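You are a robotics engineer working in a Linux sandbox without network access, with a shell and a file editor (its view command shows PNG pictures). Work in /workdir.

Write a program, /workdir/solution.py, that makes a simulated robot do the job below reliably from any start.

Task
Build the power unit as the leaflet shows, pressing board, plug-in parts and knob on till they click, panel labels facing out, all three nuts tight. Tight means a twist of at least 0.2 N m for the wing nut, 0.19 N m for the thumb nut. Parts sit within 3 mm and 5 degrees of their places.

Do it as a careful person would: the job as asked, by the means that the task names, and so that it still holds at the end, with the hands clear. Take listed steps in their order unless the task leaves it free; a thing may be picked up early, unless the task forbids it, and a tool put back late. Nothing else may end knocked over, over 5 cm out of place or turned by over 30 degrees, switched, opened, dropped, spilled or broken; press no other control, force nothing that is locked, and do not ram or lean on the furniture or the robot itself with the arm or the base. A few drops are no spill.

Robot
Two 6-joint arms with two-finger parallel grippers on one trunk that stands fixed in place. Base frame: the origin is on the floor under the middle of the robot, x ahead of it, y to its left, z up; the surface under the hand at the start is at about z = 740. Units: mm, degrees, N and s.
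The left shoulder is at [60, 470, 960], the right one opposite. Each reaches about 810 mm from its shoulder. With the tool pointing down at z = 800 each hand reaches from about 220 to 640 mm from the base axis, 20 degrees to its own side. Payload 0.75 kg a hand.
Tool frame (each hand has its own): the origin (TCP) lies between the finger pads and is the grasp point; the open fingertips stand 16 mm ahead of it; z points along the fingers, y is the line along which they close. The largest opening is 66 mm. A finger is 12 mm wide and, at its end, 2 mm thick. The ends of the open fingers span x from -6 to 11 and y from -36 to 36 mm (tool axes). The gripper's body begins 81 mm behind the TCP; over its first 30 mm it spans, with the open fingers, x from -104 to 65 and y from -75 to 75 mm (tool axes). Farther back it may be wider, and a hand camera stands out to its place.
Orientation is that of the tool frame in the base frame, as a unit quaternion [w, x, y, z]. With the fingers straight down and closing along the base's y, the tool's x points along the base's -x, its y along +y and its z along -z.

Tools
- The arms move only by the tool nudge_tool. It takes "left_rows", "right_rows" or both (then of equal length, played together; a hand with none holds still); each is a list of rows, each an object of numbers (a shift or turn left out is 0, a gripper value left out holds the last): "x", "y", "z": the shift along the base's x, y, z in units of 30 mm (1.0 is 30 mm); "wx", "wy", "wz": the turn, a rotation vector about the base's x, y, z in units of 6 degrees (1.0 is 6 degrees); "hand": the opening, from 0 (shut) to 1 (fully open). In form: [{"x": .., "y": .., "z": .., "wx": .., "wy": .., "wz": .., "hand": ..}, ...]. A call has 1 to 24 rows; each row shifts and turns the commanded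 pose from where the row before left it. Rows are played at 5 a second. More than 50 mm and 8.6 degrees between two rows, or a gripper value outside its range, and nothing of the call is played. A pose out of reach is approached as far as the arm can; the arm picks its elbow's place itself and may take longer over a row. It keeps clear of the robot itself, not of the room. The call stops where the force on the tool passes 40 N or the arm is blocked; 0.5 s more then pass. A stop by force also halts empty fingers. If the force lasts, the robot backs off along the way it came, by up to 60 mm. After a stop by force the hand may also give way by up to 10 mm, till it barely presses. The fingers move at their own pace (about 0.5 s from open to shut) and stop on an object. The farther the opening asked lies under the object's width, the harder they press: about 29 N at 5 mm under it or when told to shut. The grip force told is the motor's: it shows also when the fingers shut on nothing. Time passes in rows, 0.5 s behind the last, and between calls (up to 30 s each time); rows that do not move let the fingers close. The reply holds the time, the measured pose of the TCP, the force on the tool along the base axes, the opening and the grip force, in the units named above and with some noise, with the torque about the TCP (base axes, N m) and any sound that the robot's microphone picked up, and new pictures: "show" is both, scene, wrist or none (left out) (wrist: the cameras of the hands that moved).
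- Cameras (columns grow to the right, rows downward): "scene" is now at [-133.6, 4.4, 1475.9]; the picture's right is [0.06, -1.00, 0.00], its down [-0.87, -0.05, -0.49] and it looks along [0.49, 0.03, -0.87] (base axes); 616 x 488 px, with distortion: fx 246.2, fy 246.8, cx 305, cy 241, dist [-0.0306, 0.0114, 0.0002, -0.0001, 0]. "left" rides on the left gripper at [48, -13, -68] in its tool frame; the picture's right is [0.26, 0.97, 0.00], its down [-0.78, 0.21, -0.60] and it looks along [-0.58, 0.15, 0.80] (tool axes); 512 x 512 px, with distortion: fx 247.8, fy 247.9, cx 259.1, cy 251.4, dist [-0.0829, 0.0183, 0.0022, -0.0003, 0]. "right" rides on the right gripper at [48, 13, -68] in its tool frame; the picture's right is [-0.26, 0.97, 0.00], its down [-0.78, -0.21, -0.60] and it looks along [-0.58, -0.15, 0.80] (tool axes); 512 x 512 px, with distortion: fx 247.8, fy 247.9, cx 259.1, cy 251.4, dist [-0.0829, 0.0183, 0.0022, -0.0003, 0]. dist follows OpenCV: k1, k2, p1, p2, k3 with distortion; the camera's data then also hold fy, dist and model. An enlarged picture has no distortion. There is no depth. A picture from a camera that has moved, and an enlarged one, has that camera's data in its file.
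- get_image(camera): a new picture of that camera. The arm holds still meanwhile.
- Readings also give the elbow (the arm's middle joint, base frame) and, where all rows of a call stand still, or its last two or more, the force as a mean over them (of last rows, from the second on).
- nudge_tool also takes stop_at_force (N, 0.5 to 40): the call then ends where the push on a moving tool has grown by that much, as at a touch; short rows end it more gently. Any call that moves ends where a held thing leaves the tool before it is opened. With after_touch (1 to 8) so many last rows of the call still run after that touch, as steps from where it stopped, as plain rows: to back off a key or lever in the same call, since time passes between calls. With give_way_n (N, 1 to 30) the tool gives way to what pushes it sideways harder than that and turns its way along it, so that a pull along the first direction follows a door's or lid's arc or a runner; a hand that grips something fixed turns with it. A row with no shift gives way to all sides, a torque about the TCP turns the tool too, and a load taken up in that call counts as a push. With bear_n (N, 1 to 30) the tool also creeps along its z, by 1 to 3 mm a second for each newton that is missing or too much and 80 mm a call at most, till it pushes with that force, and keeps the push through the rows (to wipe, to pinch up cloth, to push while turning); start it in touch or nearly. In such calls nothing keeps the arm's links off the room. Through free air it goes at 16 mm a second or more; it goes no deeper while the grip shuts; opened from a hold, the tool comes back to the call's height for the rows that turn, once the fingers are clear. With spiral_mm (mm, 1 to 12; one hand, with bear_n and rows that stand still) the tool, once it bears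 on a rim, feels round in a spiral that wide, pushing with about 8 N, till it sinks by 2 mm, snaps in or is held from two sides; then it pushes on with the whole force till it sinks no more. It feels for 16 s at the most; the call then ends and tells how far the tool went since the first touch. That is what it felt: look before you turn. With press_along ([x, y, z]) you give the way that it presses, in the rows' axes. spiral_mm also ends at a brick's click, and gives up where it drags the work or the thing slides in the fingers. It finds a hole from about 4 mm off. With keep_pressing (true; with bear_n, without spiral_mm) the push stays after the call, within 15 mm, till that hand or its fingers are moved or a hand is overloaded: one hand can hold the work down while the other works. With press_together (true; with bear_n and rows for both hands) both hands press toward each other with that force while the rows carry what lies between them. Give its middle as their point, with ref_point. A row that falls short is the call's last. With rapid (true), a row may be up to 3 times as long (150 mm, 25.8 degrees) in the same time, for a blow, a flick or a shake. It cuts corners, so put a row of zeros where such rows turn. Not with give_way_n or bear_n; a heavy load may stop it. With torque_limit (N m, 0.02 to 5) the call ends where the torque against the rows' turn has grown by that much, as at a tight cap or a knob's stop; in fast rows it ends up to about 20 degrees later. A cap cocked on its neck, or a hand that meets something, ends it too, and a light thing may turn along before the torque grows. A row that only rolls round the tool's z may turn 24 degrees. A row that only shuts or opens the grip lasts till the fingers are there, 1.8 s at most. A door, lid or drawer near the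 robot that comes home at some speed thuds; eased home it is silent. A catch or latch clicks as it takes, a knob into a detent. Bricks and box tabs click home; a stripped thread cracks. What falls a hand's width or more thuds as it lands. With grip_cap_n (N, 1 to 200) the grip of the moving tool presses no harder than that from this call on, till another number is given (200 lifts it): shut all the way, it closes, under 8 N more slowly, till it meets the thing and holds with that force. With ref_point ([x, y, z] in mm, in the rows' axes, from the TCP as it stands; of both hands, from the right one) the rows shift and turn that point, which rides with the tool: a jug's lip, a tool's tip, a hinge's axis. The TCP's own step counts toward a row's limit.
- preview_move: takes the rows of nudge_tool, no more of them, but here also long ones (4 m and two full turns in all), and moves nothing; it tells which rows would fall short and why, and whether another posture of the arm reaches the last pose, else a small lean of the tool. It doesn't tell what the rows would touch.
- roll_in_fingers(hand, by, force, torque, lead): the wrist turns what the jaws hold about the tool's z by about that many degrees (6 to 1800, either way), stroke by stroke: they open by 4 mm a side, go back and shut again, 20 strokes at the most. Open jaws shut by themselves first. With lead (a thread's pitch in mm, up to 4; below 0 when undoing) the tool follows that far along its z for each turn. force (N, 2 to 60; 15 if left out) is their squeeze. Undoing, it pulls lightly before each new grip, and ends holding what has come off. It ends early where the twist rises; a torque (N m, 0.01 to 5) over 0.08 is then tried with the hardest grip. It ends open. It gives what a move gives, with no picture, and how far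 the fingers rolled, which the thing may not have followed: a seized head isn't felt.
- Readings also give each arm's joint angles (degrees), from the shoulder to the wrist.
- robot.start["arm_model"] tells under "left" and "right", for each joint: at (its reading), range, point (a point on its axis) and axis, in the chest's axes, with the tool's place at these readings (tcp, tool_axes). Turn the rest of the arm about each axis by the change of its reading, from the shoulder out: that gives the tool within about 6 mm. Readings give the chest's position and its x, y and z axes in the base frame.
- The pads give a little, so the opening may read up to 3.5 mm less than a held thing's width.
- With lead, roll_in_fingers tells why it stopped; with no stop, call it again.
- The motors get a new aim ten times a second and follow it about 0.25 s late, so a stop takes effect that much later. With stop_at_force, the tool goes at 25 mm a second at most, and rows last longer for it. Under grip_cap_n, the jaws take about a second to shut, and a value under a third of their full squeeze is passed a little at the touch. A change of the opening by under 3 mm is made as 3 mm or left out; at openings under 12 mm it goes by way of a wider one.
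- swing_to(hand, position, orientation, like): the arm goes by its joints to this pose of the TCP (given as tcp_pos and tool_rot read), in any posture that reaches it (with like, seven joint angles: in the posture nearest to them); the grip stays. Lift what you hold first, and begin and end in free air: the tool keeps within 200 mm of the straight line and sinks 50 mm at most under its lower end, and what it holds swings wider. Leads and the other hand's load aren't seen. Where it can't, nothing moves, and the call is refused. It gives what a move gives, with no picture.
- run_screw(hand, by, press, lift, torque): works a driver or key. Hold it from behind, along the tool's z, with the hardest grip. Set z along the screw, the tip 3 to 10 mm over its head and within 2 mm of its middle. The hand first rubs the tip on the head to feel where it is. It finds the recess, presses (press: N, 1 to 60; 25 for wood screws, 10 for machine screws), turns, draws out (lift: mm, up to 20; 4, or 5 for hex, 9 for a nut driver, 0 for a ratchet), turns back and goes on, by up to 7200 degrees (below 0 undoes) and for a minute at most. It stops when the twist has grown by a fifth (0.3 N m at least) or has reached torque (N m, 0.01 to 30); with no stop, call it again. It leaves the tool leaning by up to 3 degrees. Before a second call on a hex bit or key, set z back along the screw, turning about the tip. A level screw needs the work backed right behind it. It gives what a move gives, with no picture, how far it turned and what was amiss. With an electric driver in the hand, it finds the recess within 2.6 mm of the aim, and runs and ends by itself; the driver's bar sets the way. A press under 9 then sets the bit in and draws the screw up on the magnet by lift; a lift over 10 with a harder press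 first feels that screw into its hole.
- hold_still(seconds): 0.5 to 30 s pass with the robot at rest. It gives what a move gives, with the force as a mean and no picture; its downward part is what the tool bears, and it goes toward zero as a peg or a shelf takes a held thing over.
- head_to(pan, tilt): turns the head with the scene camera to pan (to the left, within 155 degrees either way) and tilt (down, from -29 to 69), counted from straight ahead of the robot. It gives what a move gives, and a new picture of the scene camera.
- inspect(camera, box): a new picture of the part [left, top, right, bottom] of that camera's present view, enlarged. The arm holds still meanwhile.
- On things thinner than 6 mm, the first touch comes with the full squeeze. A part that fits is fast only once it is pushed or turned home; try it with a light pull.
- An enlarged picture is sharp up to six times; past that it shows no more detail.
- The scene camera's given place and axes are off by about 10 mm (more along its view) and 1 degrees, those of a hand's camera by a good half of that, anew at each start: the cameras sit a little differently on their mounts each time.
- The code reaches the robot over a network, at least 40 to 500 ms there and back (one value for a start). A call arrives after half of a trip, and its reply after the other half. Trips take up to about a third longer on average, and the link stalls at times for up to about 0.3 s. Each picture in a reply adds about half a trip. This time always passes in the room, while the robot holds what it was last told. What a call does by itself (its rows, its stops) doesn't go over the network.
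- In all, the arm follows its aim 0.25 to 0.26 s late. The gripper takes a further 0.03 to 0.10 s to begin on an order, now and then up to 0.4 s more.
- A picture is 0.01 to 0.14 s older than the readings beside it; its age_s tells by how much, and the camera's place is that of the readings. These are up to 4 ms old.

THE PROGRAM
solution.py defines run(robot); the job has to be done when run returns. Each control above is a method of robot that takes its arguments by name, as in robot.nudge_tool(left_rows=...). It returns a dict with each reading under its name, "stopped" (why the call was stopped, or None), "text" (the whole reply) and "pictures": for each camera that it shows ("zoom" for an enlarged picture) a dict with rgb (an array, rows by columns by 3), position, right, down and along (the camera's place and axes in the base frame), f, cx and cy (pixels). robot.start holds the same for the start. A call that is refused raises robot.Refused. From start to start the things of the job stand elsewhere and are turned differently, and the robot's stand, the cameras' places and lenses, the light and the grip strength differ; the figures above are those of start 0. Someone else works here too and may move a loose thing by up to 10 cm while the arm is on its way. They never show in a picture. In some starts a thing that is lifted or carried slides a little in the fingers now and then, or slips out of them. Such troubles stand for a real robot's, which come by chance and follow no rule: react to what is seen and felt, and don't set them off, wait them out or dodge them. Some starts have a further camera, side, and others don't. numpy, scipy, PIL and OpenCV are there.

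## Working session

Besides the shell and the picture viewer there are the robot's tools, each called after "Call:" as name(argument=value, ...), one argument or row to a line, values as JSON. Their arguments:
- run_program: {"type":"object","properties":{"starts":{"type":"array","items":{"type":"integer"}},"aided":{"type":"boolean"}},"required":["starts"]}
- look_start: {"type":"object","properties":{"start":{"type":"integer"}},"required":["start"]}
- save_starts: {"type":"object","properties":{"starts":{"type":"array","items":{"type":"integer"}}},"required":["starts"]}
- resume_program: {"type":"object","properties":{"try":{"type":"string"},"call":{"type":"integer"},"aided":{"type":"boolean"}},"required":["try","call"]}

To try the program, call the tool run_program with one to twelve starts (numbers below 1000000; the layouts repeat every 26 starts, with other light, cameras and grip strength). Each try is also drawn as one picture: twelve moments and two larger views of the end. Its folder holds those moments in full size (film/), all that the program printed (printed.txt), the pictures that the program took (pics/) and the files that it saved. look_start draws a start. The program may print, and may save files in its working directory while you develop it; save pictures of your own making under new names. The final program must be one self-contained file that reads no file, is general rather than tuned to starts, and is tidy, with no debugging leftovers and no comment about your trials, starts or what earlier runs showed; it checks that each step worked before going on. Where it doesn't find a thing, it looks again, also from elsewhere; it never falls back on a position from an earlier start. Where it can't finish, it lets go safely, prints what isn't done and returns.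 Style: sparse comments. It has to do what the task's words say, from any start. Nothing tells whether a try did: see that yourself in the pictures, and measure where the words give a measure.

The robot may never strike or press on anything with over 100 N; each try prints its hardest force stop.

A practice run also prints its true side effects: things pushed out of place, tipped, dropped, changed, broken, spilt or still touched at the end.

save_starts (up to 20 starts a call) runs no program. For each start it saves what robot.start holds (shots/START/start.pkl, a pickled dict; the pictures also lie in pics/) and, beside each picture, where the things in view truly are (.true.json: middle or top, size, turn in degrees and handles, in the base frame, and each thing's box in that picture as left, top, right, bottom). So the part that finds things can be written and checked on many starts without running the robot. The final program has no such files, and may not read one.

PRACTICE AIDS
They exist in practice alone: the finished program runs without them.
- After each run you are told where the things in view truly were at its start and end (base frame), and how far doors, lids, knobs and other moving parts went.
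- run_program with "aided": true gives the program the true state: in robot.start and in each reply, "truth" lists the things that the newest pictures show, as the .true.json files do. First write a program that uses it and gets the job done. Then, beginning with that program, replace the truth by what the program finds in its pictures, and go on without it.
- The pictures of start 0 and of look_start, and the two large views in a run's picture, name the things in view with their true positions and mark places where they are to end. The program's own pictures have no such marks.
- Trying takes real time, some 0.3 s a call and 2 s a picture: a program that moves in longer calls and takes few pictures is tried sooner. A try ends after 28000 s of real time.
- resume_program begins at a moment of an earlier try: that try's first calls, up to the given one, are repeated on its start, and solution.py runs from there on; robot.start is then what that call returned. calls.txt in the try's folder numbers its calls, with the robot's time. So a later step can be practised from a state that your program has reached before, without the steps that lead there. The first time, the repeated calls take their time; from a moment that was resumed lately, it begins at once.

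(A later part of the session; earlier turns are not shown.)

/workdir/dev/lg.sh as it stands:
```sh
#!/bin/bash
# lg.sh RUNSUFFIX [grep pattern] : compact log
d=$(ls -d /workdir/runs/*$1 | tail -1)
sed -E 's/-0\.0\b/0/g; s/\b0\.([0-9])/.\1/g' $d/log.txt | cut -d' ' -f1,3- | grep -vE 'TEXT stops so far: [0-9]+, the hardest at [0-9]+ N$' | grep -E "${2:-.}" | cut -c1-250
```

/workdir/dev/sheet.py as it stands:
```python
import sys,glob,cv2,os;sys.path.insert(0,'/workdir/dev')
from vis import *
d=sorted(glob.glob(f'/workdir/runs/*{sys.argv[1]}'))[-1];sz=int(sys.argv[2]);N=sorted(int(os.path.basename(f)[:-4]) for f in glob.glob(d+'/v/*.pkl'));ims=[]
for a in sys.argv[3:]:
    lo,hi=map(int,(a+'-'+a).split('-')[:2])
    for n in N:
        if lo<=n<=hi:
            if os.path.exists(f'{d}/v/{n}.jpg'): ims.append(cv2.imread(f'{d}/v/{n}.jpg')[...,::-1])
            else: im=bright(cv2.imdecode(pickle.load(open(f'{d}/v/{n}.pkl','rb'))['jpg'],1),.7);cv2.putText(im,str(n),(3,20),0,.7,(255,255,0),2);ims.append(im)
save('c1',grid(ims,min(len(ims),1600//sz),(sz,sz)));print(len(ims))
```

```bash
cd /workdir && dev/lg.sh 040_start12 | awk '$1>=529' | cut -c1-230 | head -24; python3 dev/sheet.py 040_start12 400 535-575
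```

```text
529 #### STATE 5 choke
533 sight choke .66 .56 526 [.5 .6 .6 0 .1 180.0]
533 evidence [23.6 2.4] [7.9 -4.7]
533 votes [33.8 .0]
533 == pick choke 1.24 right 25 9.83
535 sight choke .69 .58 525 [-.3 -.1 .3 .0 .1 .0]
539 at [.8 -.6 .9 -.1 .3 -.1]
540 grip 24.80 33.20
542 anchor [1.3 .1 -2.2 .0 .1 -.2]
542 held .61 471 [1.3 .1 -2.2 .0 .1 -.2] 24.80
542 put 1.16 False [380.0 28.0 740.0]
543   TEXT stopped in row 6 (right hand): the held thing left the tool; the commanded pose is now the measured one
543 !!! TROUBLE the right arm fell short (stopped in row 6 (right hand): the held thing left the tool; the commanded pose is now the measured one)
552 search choke [(.4, array([ 461., -208.,  753.]))]
560 search choke [(.42, array([ 461., -208.,  752.]))]
615 search choke [(.36, array([ 461., -209.,  755.])), (.31, array([ 784., -397.,  752.])), (.21, array([ 768., -408.,  754.])), (.21, array([197., -82., 754.]))]
615 !!! TROUBLE the choke is not to be found
622 search choke [(.39, array([ 461., -207.,  754.]))]
630 search choke [(.43, array([ 461., -208.,  751.]))]
685 search choke [(.4, array([ 460., -207.,  750.])), (.33, array([190., -77., 752.])), (.27, array([189., -60., 753.])), (.25, array([ 780., -392.,  753.])), (.21, array([ 768., -411.,  754.])), (.02, array([339., 288., 753.]))]
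685 !!! TROUBLE the choke is not to be found
692 search choke [(.39, array([ 461., -208.,  755.]))]
700 search choke [(.42, array([ 461., -208.,  752.]))]
755 search choke [(.4, array([ 460., -206.,  750.])), (.3, array([ 781., -401.,  753.])), (.16, array([194., -75., 755.])), (.01, array([334., 278., 754.]))]
15
```

View /workdir/pics/c1.png

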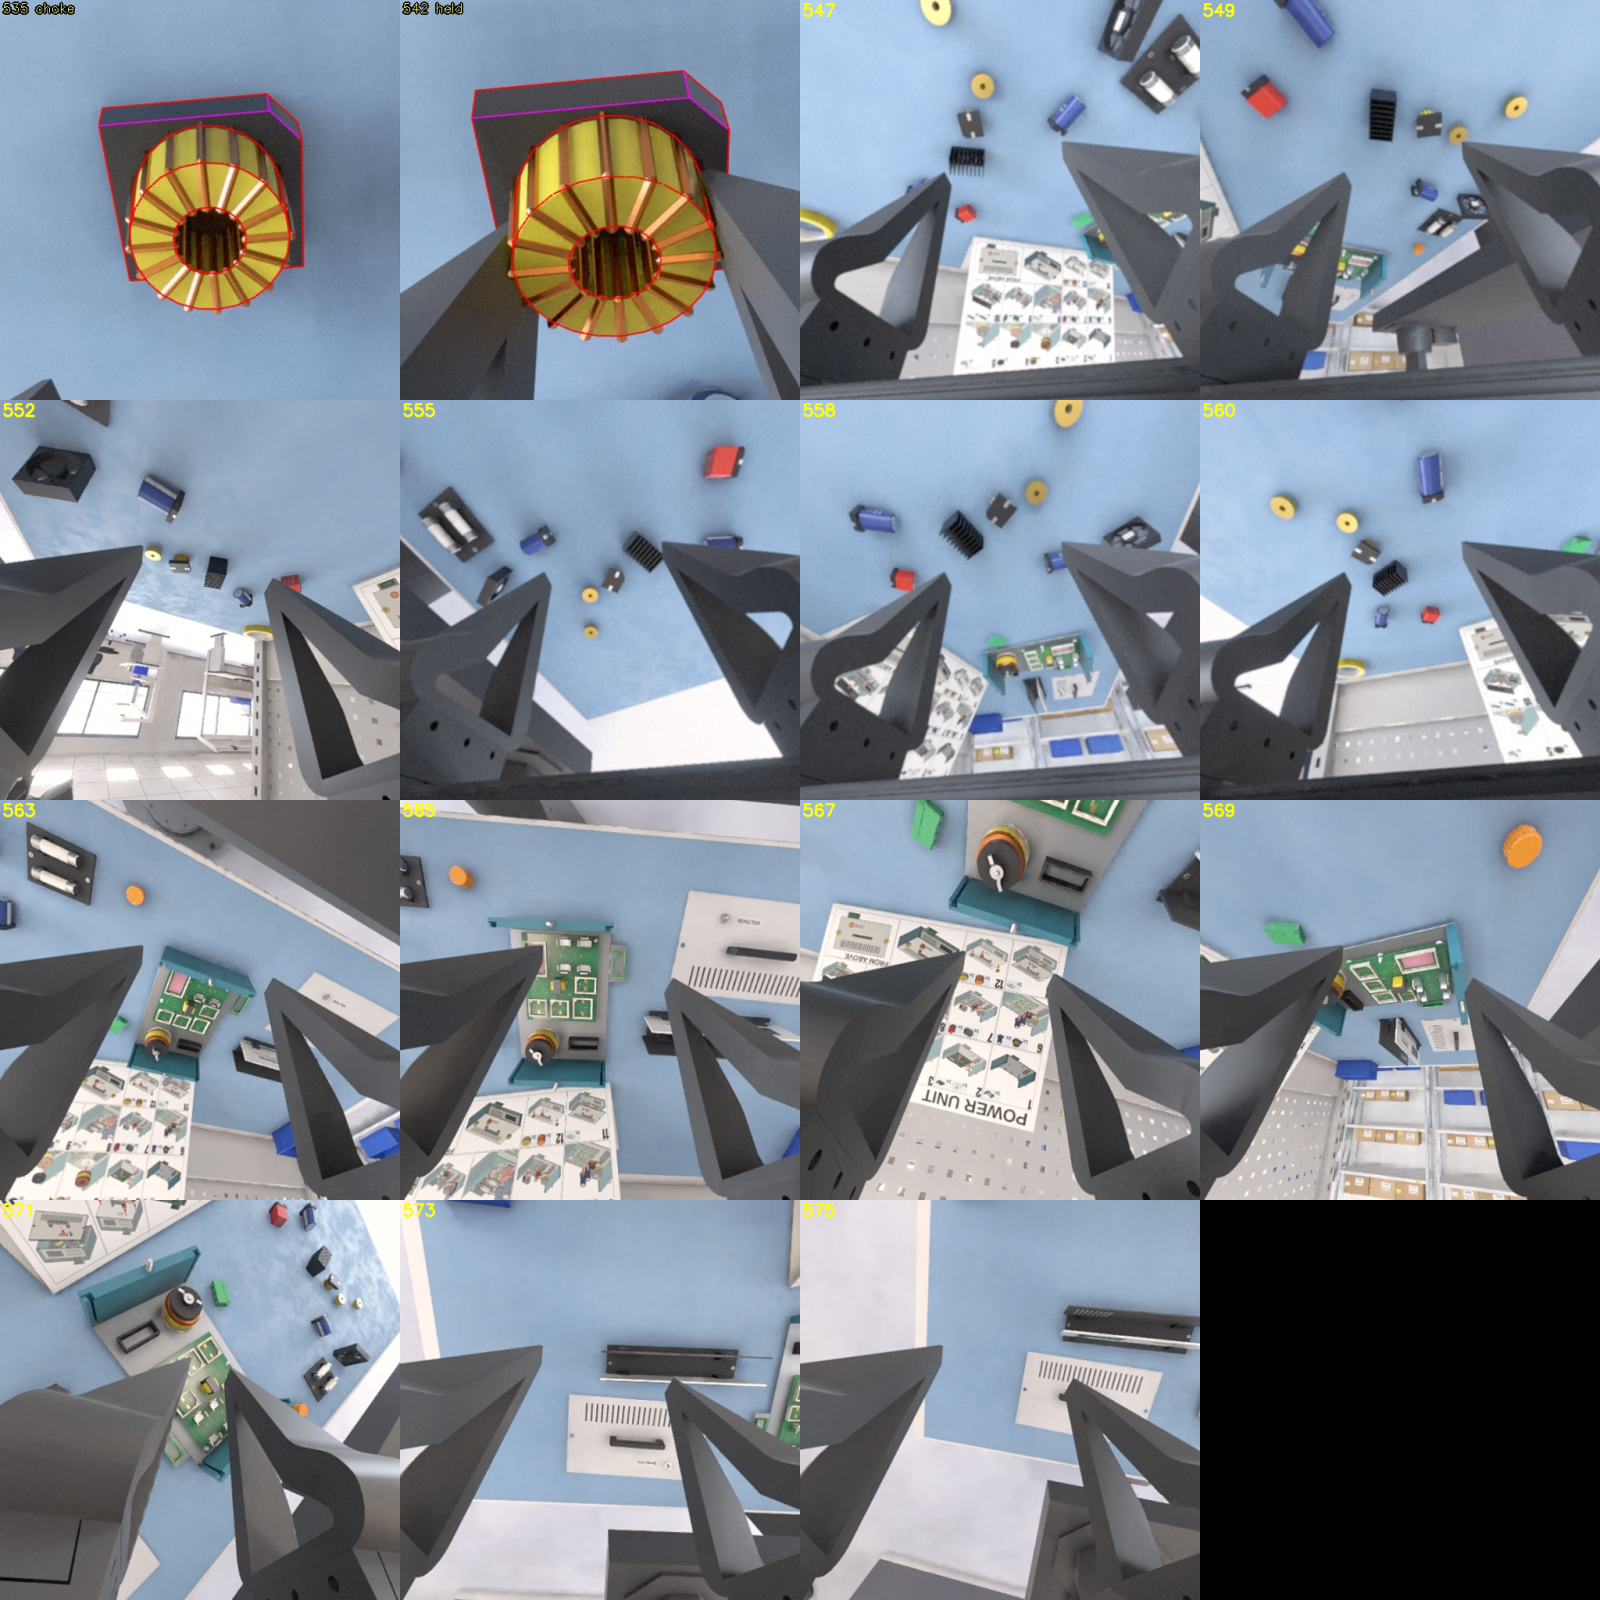

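```bash
cd /workdir && for r in 034_start18:1014 035_start3:508 037_start13:101 037_start21:188 037_start8:1134 040_start23:1156; do echo "== $r"; dev/lg.sh ${r%:*} 'pick|grip|held|anchor|put|search|TROUBLE|STATE' | awk -v n=${r#*:} '$1>=n-9 && $1<=n+22' | cut -c1-130; done; echo; grep -c anchor runs/037*/log.txt runs/040*/log.txt | tr '\n' ' '
```

```text
== 034_start18:1014
1006 #### STATE 18 thumb nut
1006 == pick thumb nut .34 left 25.50 9.83
1013 grip 23.20 33.40
1014   TEXT stopped in row 3 (left hand): the held thing left the tool; the commanded pose is now the measured one
1014 !!! TROUBLE the left arm was stopped: stopped in row 3 (left hand): the held thing left the tool; the commanded pose is now t
1024 search thumb nut [(.72, array([232., 133., 746.]))]
1024 == pick thumb nut .35 left 25.50 10.02
1031 grip 23.70 32.20
1033 held .50 556 [.5 0 -2.4 -1.6 -10.2 -.6] 23.70
1033 put 1.07 True [478.2 393.1 810.5]
1035 held .43 498 [-.1 -.1 .1 .9 -.3 .0] 23.70
== 035_start3:508
508   TEXT stopped in row 4 (left hand): the held thing left the tool; the commanded pose is now the measured one
508 !!! TROUBLE the left arm was stopped: stopped in row 4 (left hand): the held thing left the tool; the commanded pose is now th
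519 grip 32.60 25.20
530 grip 32.60 25.40
== 037_start13:101
98 grip 53.10 31.00
100 held .68 567 [-.1 .1 -.1 0 .0 .0] 53.10
100 put .92 False [384.0 228.0 740.0]
101   TEXT stopped in row 4 (left hand): the held thing left the tool; the commanded pose is now the measured one
101 !!! TROUBLE the left arm fell short (stopped in row 4 (left hand): the held thing left the tool; the commanded pose is now the
103 == pick disc 1.01 left 46 .81
110 grip 44.30 31.10
112 held .92 621 [.1 .1 -.2 .1 0 -.1] 44.30
112 put 1.01 False [460.0 272.0 740.0]
114 held .90 607 [0 .0 .1 -.1 -.1 .1] 43.70
123 == pick board 4.92 right 22 39.96
== 037_start21:188
185 grip 21.20 33.40
187 held .77 396 [-.1 .1 .3 .4 -.1 .4] 21.20
187 put 3.26 False [352.0 -96.0 740.0]
188   TEXT stopped in row 5 (right hand): the held thing left the tool; the commanded pose is now the measured one
188 !!! TROUBLE the right arm fell short (stopped in row 5 (right hand): the held thing left the tool; the commanded pose is now t
197 search board [(.57, array([593., -65., 756.])), (.58, array([592., -65., 758.]))]
197 == pick board 3.47 right 22 28.41
206 grip 21.20 32.70
208 held .83 443 [1.4 .1 -1.1 .6 -2.0 .0] 21.20
208 put 2.97 False [352.0 -96.0 740.0]
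210 held .82 444 [0 0 .0 0 .1 0] 21.20
== 037_start8:1134
1131 grip 12.80 25.80
1133 held .94 464 [.4 .2 .1 -.4 .4 -.3] 12.80
1133 put .04 True [453.5 314.7 808.0]
1134   TEXT stopped in row 6 (left hand): the held thing left the tool; the commanded pose is now the measured one
1134 !!! TROUBLE the left arm fell short (stopped in row 6 (left hand): the held thing left the tool; the commanded pose is now th
1143 search lid [(.98, array([377., 603., 754.]))]
1143 == pick lid .07 left 13 .81
1150 grip 12.80 25.60
1152 held .94 458 [.0 .2 0 -.3 .2 -.1] 12.80
1152 put .04 True [453.5 314.7 808.0]
1155 held .94 459 [.0 0 .0 .0 .0 0] 12.80
== 040_start23:1156
1148 == pick front panel .06 left 2 .84
1155 grip 1.60 30.40
1156   TEXT stopped in row 5 (left hand): the held thing left the tool; the commanded pose is now the measured one
1156 !!! TROUBLE the left arm fell short (stopped in row 5 (left hand): the held thing left the tool; the commanded pose is now th
1165 search front panel []
1172 search front panel []

runs/037_start10/log.txt:12 runs/037_start11/log.txt:4 runs/037_start13/log.txt:5 runs/037_start14/log.txt:3 runs/037_start15/log.txt:4 runs/037_start16/log.txt:2 runs/037_start17/log.txt:0 runs/037_start19/log.txt:0 runs/037_start21/log.txt:3 runs/037_start8/log.txt:9 runs/040_start12/log.txt:1 runs/040_start17/log.txt:0 runs/040_start21/log.txt:7 runs/040_start22/log.txt:2 runs/040_start23/log.txt:7 runs/040_start4/log.txt:5 
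```

```bash
cd /workdir && cat src/c_parts.py
```

```text
# ---------------------------------------------------------------- the parts
# Each stands on z = 0 as it sits in the unit: x along the unit, -y its front, keyed corner at +x +y.

def rod(r, z0, z1, colour, use="bts", x=0.0, y=0.0, r_top=None):
    outline = circle(r)
    return prism(outline + (x, y), z0, z1, colour, use, outline * (r_top or r) / r + (x, y))


def spot(outline, z, colour):
    return prism(outline, z, z + 0.05, colour, "t")


def socket(x, y, w, d, z0, z1, colour, cut=0.0):
    a, b = w / 2 + 0.45, d / 2 + 0.45
    section = [(0, z0), (2.55, z0), (2.55, z1), (1.2, z1), (0, z1 - 1.2)]
    mitres = [[(s * (a + out), t * (b + out), z) for out, z in section]
              for s, t in ((1, 1), (-1, 1), (-1, -1), (1, -1))]
    walls = [Solid(mitres[i - 1], mitres[i], colour, "s") for i in range(4)]
    if cut:
        walls.append(prism([(a, b), (a - cut, b), (a, b - cut)], z0, z1 - 1.2, colour))
    return [s.at(shift(x, y, 0)) for s in walls]


def plug(w, d, cut, colour):
    tabs = [block(s * (w / 2 + 0.05), s * (w / 2 - 8), -2, 2, -0.05, 3, "metal") for s in (-1, 1)]
    return [prism(keyed(w, d, cut), 0, 7, colour), *tabs]


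def chassis_solids():
    side = [block(120, 132, -73.5, 73.5, 0, 67.9, "teal"), block(125, 132, -82, 82, 0, 67.9, "teal"),
            block(120, 125, 76.5, 82, 0, 67.9, "teal", "bs"), block(120, 125, -82, -76.5, 0, 67.9, "teal", "bs"),
            rod(3, 68, 81.5, "white", "bs", 126), rod(3, 81.5, 83, "white", "ts", 126, 0, 2)]
    posts = [(-28, 56), (-28, -56), (108, 56), (40, 0), (24, 57), (108, -57)]
    return [block(-124, 124, -81.8, 81.8, 0, 6, "grey"), block(38.3, 101.6, -109.8, -81, 0, 6, "grey"),
            *side, *[s.at(rz(np.pi)) for s in side],
            rod(3, 6, 44, "metal", "", -80, 34), rod(3, 44, 57.5, "metal", "s", -80, 34),
            rod(3, 57.5, 59, "metal", "ts", -80, 34, 2),
            *[rod(4.5, 6, 11.55, "white", "bts", x, y) for x, y in posts],
            *[rod(2.6, 11.7, 20, "white", "", x, y, 1.5) for x, y in posts[4:]],
            *socket(-80, -40, 15, 50, 6, 22, "black"), *socket(70, -98, 40, 14, 6, 12, "green", 4)]


def board_solids():
    solids = [prism(rect(150, 124), 0, 2, "pcb"), spot(rect(44, 24, 34, 40), 2.2, "pink"),
              prism(rect(22, 12, -4.7, 2), 2, 24, "black"), prism(blunted(14, 22, 2) + (-4.7, 2), 4, 19.3, "yellow"),
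              *socket(-50, 40, 26, 26, 2, 8, "cream", 5), *socket(-50, 2, 26, 26, 2, 8, "cream", 5),
              *socket(-48, -38, 32, 28, 2, 8, "cream", 5), *socket(-6, -42, 22, 30, 2, 8, "cream", 5),
              *socket(34, 40, 50, 30, 2, 8, "cream")]
    for y in (-8, -40):
        for s in (-1, 1):
            solids += [prism(rect(9, 14, 43 + s * 19.5, y), 2, 7, "metal", "t"),
                       prism(rect(2.4, 12, 43 + s * 27.2, y), 2, 14.6, "cream"),
                       *[prism(rect(9, 1.6, 43 + s * 19.5, y + t * 7.6), 2, 21, "metal", "",
                               rect(9, 1.6, 43 + s * 19.5, y + t * 9.4)) for t in (-1, 1)]]
    return solids


def lid_solids():
    return [prism(rect(268, 164), 0, 2, "white"),
            *[spot(rect(3.3, 36, x, 50), 2.1, "ink") for x in range(-100, 101, 10)],
            *[spot(circle(3.7, x), 2, "metal") for x in (-126, 126)],
            prism(blunted(104, 13, 2), 20, 24, "black"), prism(rect(100, 9), 24, 26, "black", ""),
            *[prism(rect(11, 11, x), 2, 20, "black", "") for x in (-45, 45)],
            rod(7.3, 2, 3.5, "grey", "", 70, -48), rod(3, 3.5, 16.5, "metal", "", 70, -48)]


def capacitor_solids():
    return [*plug(26, 26, 5, "black"), rod(11.87, 7, 42, "navy", "bs"), rod(11.87, 42, 43, "navy", r_top=10.9),
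            spot(circle(9.5), 43.2, "metal"), block(-3.1, 3.1, 10, 12.1, 7, 41.5, "white")]


def relay_solids():
    return [*plug(22, 30, 5, "black"), prism(rect(19.9, 27.8), 7, 31.3, "red", "bs"),
            prism(rect(19.9, 27.8), 31.3, 32.3, "red", top=rect(18, 26))]


def terminal_solids():
    places = (-15, -5, 5, 15)
    return [*plug(40, 14, 4, "green"), prism(rect(39.8, 13.7), 7.6, 23.2, "green", "bs"),
            prism(rect(39.8, 13.7), 23.2, 24.2, "green", top=rect(38, 12)),
            *[spot(circle(2.7, x), 24.5, "white") for x in places],
            *[spot(rect(6, 6.5, x, 14.5), 6.9, "ink").at(rx(90 * DEG)) for x in places]]


def wing_nut_solids():
    wing = prism([(6.3, 1), (17, 5.1), (17, 14), (10.1, 14), (6.3, 9)], -1.9, 1.9, "metal")
    return [rod(7.1, 0, 9, "metal"), spot(circle(3.35), 9, "grey"),
            wing.at(rx(90 * DEG)), wing.at(rz(np.pi) @ rx(90 * DEG))]


def fuse_solids():
    cap = [rod(7.07, 15.5, 25.1, "metal", "bs"), rod(7.07, 25.1, 25.6, "metal", "ts", r_top=6.6)]
    along_z = [rod(7, -15.5, 15.5, "white", "s"), *cap, *[s.at(rx(np.pi)) for s in cap]]
    return [s.at(shift(0, 0, 7.1) @ ry(90 * DEG)) for s in along_z]


def panel_solids(colour, prints):
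    plate = prism([(-121, 0), (121, 0), (124, 3), (124, 61.5), (-124, 61.5), (-124, 3)], -1, 1, colour)
    return [s.at(rx(90 * DEG)) for s in (plate, *prints)]


def stand_solids(length, width, x, y, gap, clip, height):
    return [prism(rect(length, width), 0, 4, "black"),
            *[prism(rect(clip, 3, i * x, j * y + k * gap), 4, height, "black", "")
              for i, j, k in product((-1, 1), repeat=3)]]


LEAFLET_LEAN = 60 * DEG
SHAPES = {name: Shape(solids) for name, solids in {
    "chassis": chassis_solids(),
    "stud": [rod(3, 0, 13, "white")],
    "board": board_solids(),
    "lid": lid_solids(),
    "seat": [rod(27, 0, 3, "white"), rod(9.9, 3, 15, "white"), spot(circle(3.4), 15, "grey")],
    "transformer": [rod(23, 0, 3, "copper", "", r_top=26.3), rod(26.3, 3, 7.7, "copper", "s"), rod(27.3, 7.7, 21.2, "yellow"),
                    rod(26.15, 21.2, 28.5, "copper", "ts"), spot(circle(11.7), 28.5, "black")],
    "disc": [rod(23, 0, 9, "black"), spot(circle(3.4), 9, "ink")],
    "wing nut": wing_nut_solids(),
    "choke": [*plug(32, 28, 5, "black"), rod(12.6, 7, 20.5, "yellow"), spot(circle(5.7), 20.5, "copper")],
    "capacitor": capacitor_solids(),
    "heat sink": [prism(rect(50, 30), 0, 6, "black", "bs"),
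                  *[prism(rect(1.6, 30, 6.05 * k), 6, 31.8, "black", "ts" if abs(k) == 4 else "") for k in range(-4, 5)]],
    "relay": relay_solids(),
    "fuse": fuse_solids(),
    "terminal block": terminal_solids(),
    "fan": [prism(rect(15, 50), 0, 50, "black"), spot(rect(8, 16, -25), 7.5, "white").at(ry(90 * DEG))],
    "front panel": panel_solids("white", [spot(rect(80, 25.5, -55, 34.7), 1.1, "black"),
                                          spot(rect(228, 3.2, 0, 7), 1.1, "teal")]),
    "rear panel": panel_solids("black", [prism(rect(60, 30, 60, 30), -1.1, -1, "white", "b"),
                                         *[prism(rect(4, 40, x, 30), -1.1, 1.1, "grey", "bt") for x in range(-105, -48, 8)]]),
    "knob": [rod(12.1, 0, 17, "orange")],
    "thumb nut": [rod(7, 0, 2.5, "brass", ""), rod(12.6, 2.5, 13, "brass"), spot(circle(3.35), 13, "ink")],
    "rack": stand_solids(230, 66, 84, 20, 4.5, 20, 18),
    "fuse holder": stand_solids(84, 70, 19.5, 18, 9, 9, 17),
    "leaflet": [block(0, 350, -215, 215, -3, 0, "white").at(ry(-LEAFLET_LEAN))],
}.items()}


def finger_solids(side):
    """A finger in tool axes when shut: a triangular frame whose tip alone touches a held thing."""
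    def slab(outline, use, thick=1.65, taper=0.377):
        x, z = np.array(outline, float).T
        return Solid(np.c_[x, side * (0.04 + 0.101 * (TIP - z)), z],
                     np.c_[x, side * (thick + taper * (TIP - z)), z], "finger", use)

    def rail(x, slope):
        return lambda z: (x + slope * (TIP - z), z)

    A, a, b, B = rail(-1.28, -0.364), rail(8.02, -0.35), rail(-0.55, 0.18), rail(8.68, 0.218)
    return [slab([A(TIP), B(TIP), B(-0.2), A(-0.2)], "bts"),
            slab([A(-0.2), a(-0.2), a(-26), A(-26)], "bt"), slab([b(-0.2), B(-0.2), B(-26), b(-26)], "bt"),
            slab([A(-26), a(-26), a(-52), A(-52)], "b"), slab([b(-26), B(-26), B(-38), b(-40)], ""),
            slab([b(-40), B(-36), (29, -46), (30.5, -54), (21, -59), (20, -49)], "", 9, 0.28),
            slab([A(-52), (21, -55), (21, -75), (-24, -75)], "", 21, 0.1)]


TIP = 16.0
FINGERS = {side: Shape(finger_solids(side)) for side in (-1, 1)}


def finger_bodies(tool, width):
    return [(shape, tool @ shift(0, side * width / 2, 0)) for side, shape in FINGERS.items()]
```

```bash
cd /workdir && sed -n '/^class Outline/,$p' src/d_vision.py | tail -n 95; grep -n "def spread" -A4 src/*.py
```

```text
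        pixels, across, J = self.place(T)
        r = self.response(pixels, across, reach + 1, pitch)
        left, mid, right = r[:, :-2], r[:, 1:-1], r[:, 2:]
        steps = np.arange(-reach, reach + 1) * pitch
        rank = np.where((mid >= left) & (mid > right), mid ** 2 * np.exp(-0.5 * (steps / spread) ** 2), 0)
        i, k = np.arange(len(r)), rank.argmax(1)
        left, mid, right = left[i, k], mid[i, k], right[i, k]
        fine = np.clip(0.5 * (left - right) / (left - 2 * mid + right - 1e-9), -0.5, 0.5)
        strength = np.clip((mid - 0.15) / 0.35, 0, 1) * (rank[i, k] > 0) * self.view.inside(pixels, 2)
        return steps[k] + fine * pitch, strength, J

    def slide(self, T, reach):
        """The shift in the picture, within reach pixels, at which the outline matches best."""
        pitch = 1 if reach < 10 else 2 if reach < 36 else 3 if reach < 66 else 5
        n = int(reach / pitch) + 1
        f = self.view.features(max(0.9, 0.6 * pitch))[::pitch, ::pitch]
        g = np.concatenate([cv2.Sobel(f, -1, 1, 0), cv2.Sobel(f, -1, 0, 1)], 2) / 4 * contrast(f[..., :1])
        g /= np.sqrt(np.einsum("ijk,ijk->ij", g, g))[..., None] + 0.08
        g = np.pad(g, ((n, n + 1), (n, n + 1), (0, 0)))
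        pixels, across, _ = self.place(T)
        across, total = across.astype(np.float32), np.zeros((2 * n + 1, 2 * n + 1), np.float32)
        chosen = np.flatnonzero(self.view.inside(pixels, 0))
        chosen = chosen[::len(chosen) // 250 + 1]
        for i, (u, v) in zip(chosen, np.rint(pixels[chosen] / pitch).astype(int)):
            patch = g[v:v + 2 * n + 1, u:u + 2 * n + 1]
            if self.signed[i]:
                total += np.maximum(patch @ np.outer(across[i], self.step[i]).ravel(), 0) ** 2
            else:
                total += self.weight[i] * (patch[..., 0] * across[i, 0] + patch[..., 3] * across[i, 1]) ** 2
        far = (np.arange(-n, n + 1) / n) ** 2
        total *= 1 - 0.08 * (far[:, None] + far[None])
        v, u = np.unravel_index(total.argmax(), total.shape)
        return (np.array([u, v]) - n) * pitch, total[v, u] / (self.weight[chosen].sum() + 1e-6)


class Fit:
    """A pose found in pictures, with the share of the outline that was seen and its information matrix."""

    def __init__(self, pose, score=0.0, info=None, count=0):
        self.pose, self.score, self.count = pose, score, count
        self.info = np.zeros((6, 6)) if info is None else info


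def spread(xy, z, tilt, yaw):
    """Information matrix of a pose known to these mm and degrees."""
    return np.diag(1 / np.array([xy, xy, z, tilt * DEG, tilt * DEG, yaw * DEG]) ** 2)


def blunt(info, limit):
    """The information that is left when an error with the information `limit` is added."""
    return info - info @ np.linalg.solve(info + limit, info)


def fit(views, shape, T, prior, others=(), search=0.0, catch=3.0, count=700, start=None):
    """Pose of the shape near T. The outline is slid up to `search` mm, then drawn to edges within `catch` mm."""
    views = views if isinstance(views, list) else [views]
    expected, T = T, T if start is None else start

    def outlines():
        found = [Outline(v, v.shape or shape, T, [*others, *v.hand], count) for v in views]
        return [o for o in found if len(o) >= 12]

    lines = outlines()
    if lines and search:
        view = lines[0].view
        middle = apply(T, lines[0].points.mean(0))
        slid = view.project(middle) + lines[0].slide(T, min(search * view.scale(middle), 150))[0]
        ray, eye = view.rays(slid), view.pose[:3, 3]
        pull = prior[:3, :3] @ ray
        T = shift(eye + ray * (pull @ (middle - eye)) / (pull @ ray) - middle) @ T
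        lines = outlines()
    if not lines:
        return Fit(expected)
    scale = lines[0].view.scale(apply(T, lines[0].points.mean(0)))
    wide, drawn_at = max(catch * scale, 3.0), T
    for width in [*np.geomspace(wide, 2.5, 3 + int(2 * np.log2(wide / 2.5))), 2.5, 2.5]:
        d = offset(drawn_at, T)
        if norm(d[:3]) + norm(d[3:]) * shape.radius > (4.0 if width > 2.5 else 1.0):
            lines, drawn_at = outlines(), T
            if not lines:
                return Fit(expected)
        pitch = 1 if width < 9 else 2 if width < 20 else 3
        matches = [o.match(T, int(width / pitch + 1), pitch, 0.7 * width) for o in lines]
        error, strength, J = (np.concatenate(x) for x in zip(*matches))
        weight = np.concatenate([o.weight for o in lines])
        trust = 1 / (max(weight.sum() / (120 * len(lines)), 1) * (0.25 * width) ** 2
                     + weight.sum() / len(lines) * (SHAPE_ERROR * scale) ** 2)
        d, back = np.zeros(6), prior @ offset(T, expected)
        for soft in (0.8, 0.45, 0.3):
            w = trust * weight * strength / (1 + ((error - J @ d) / (soft * width)) ** 2) ** 2
            info = (J * w[:, None]).T @ J
            d = np.linalg.solve(info + prior, J.T @ (w * error) + back)
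        T = moved(T, d)
    seen = strength / (1 + ((error - J @ d) / 1.5) ** 4)
    return Fit(T, float(weight @ seen / weight.sum()), info, len(weight))
src/d_vision.py:167:def spread(xy, z, tilt, yaw):
src/d_vision.py-168-    """Information matrix of a pose known to these mm and degrees."""
src/d_vision.py-169-    return np.diag(1 / np.array([xy, xy, z, tilt * DEG, tilt * DEG, yaw * DEG]) ** 2)
src/d_vision.py-170-
src/d_vision.py-171-
```

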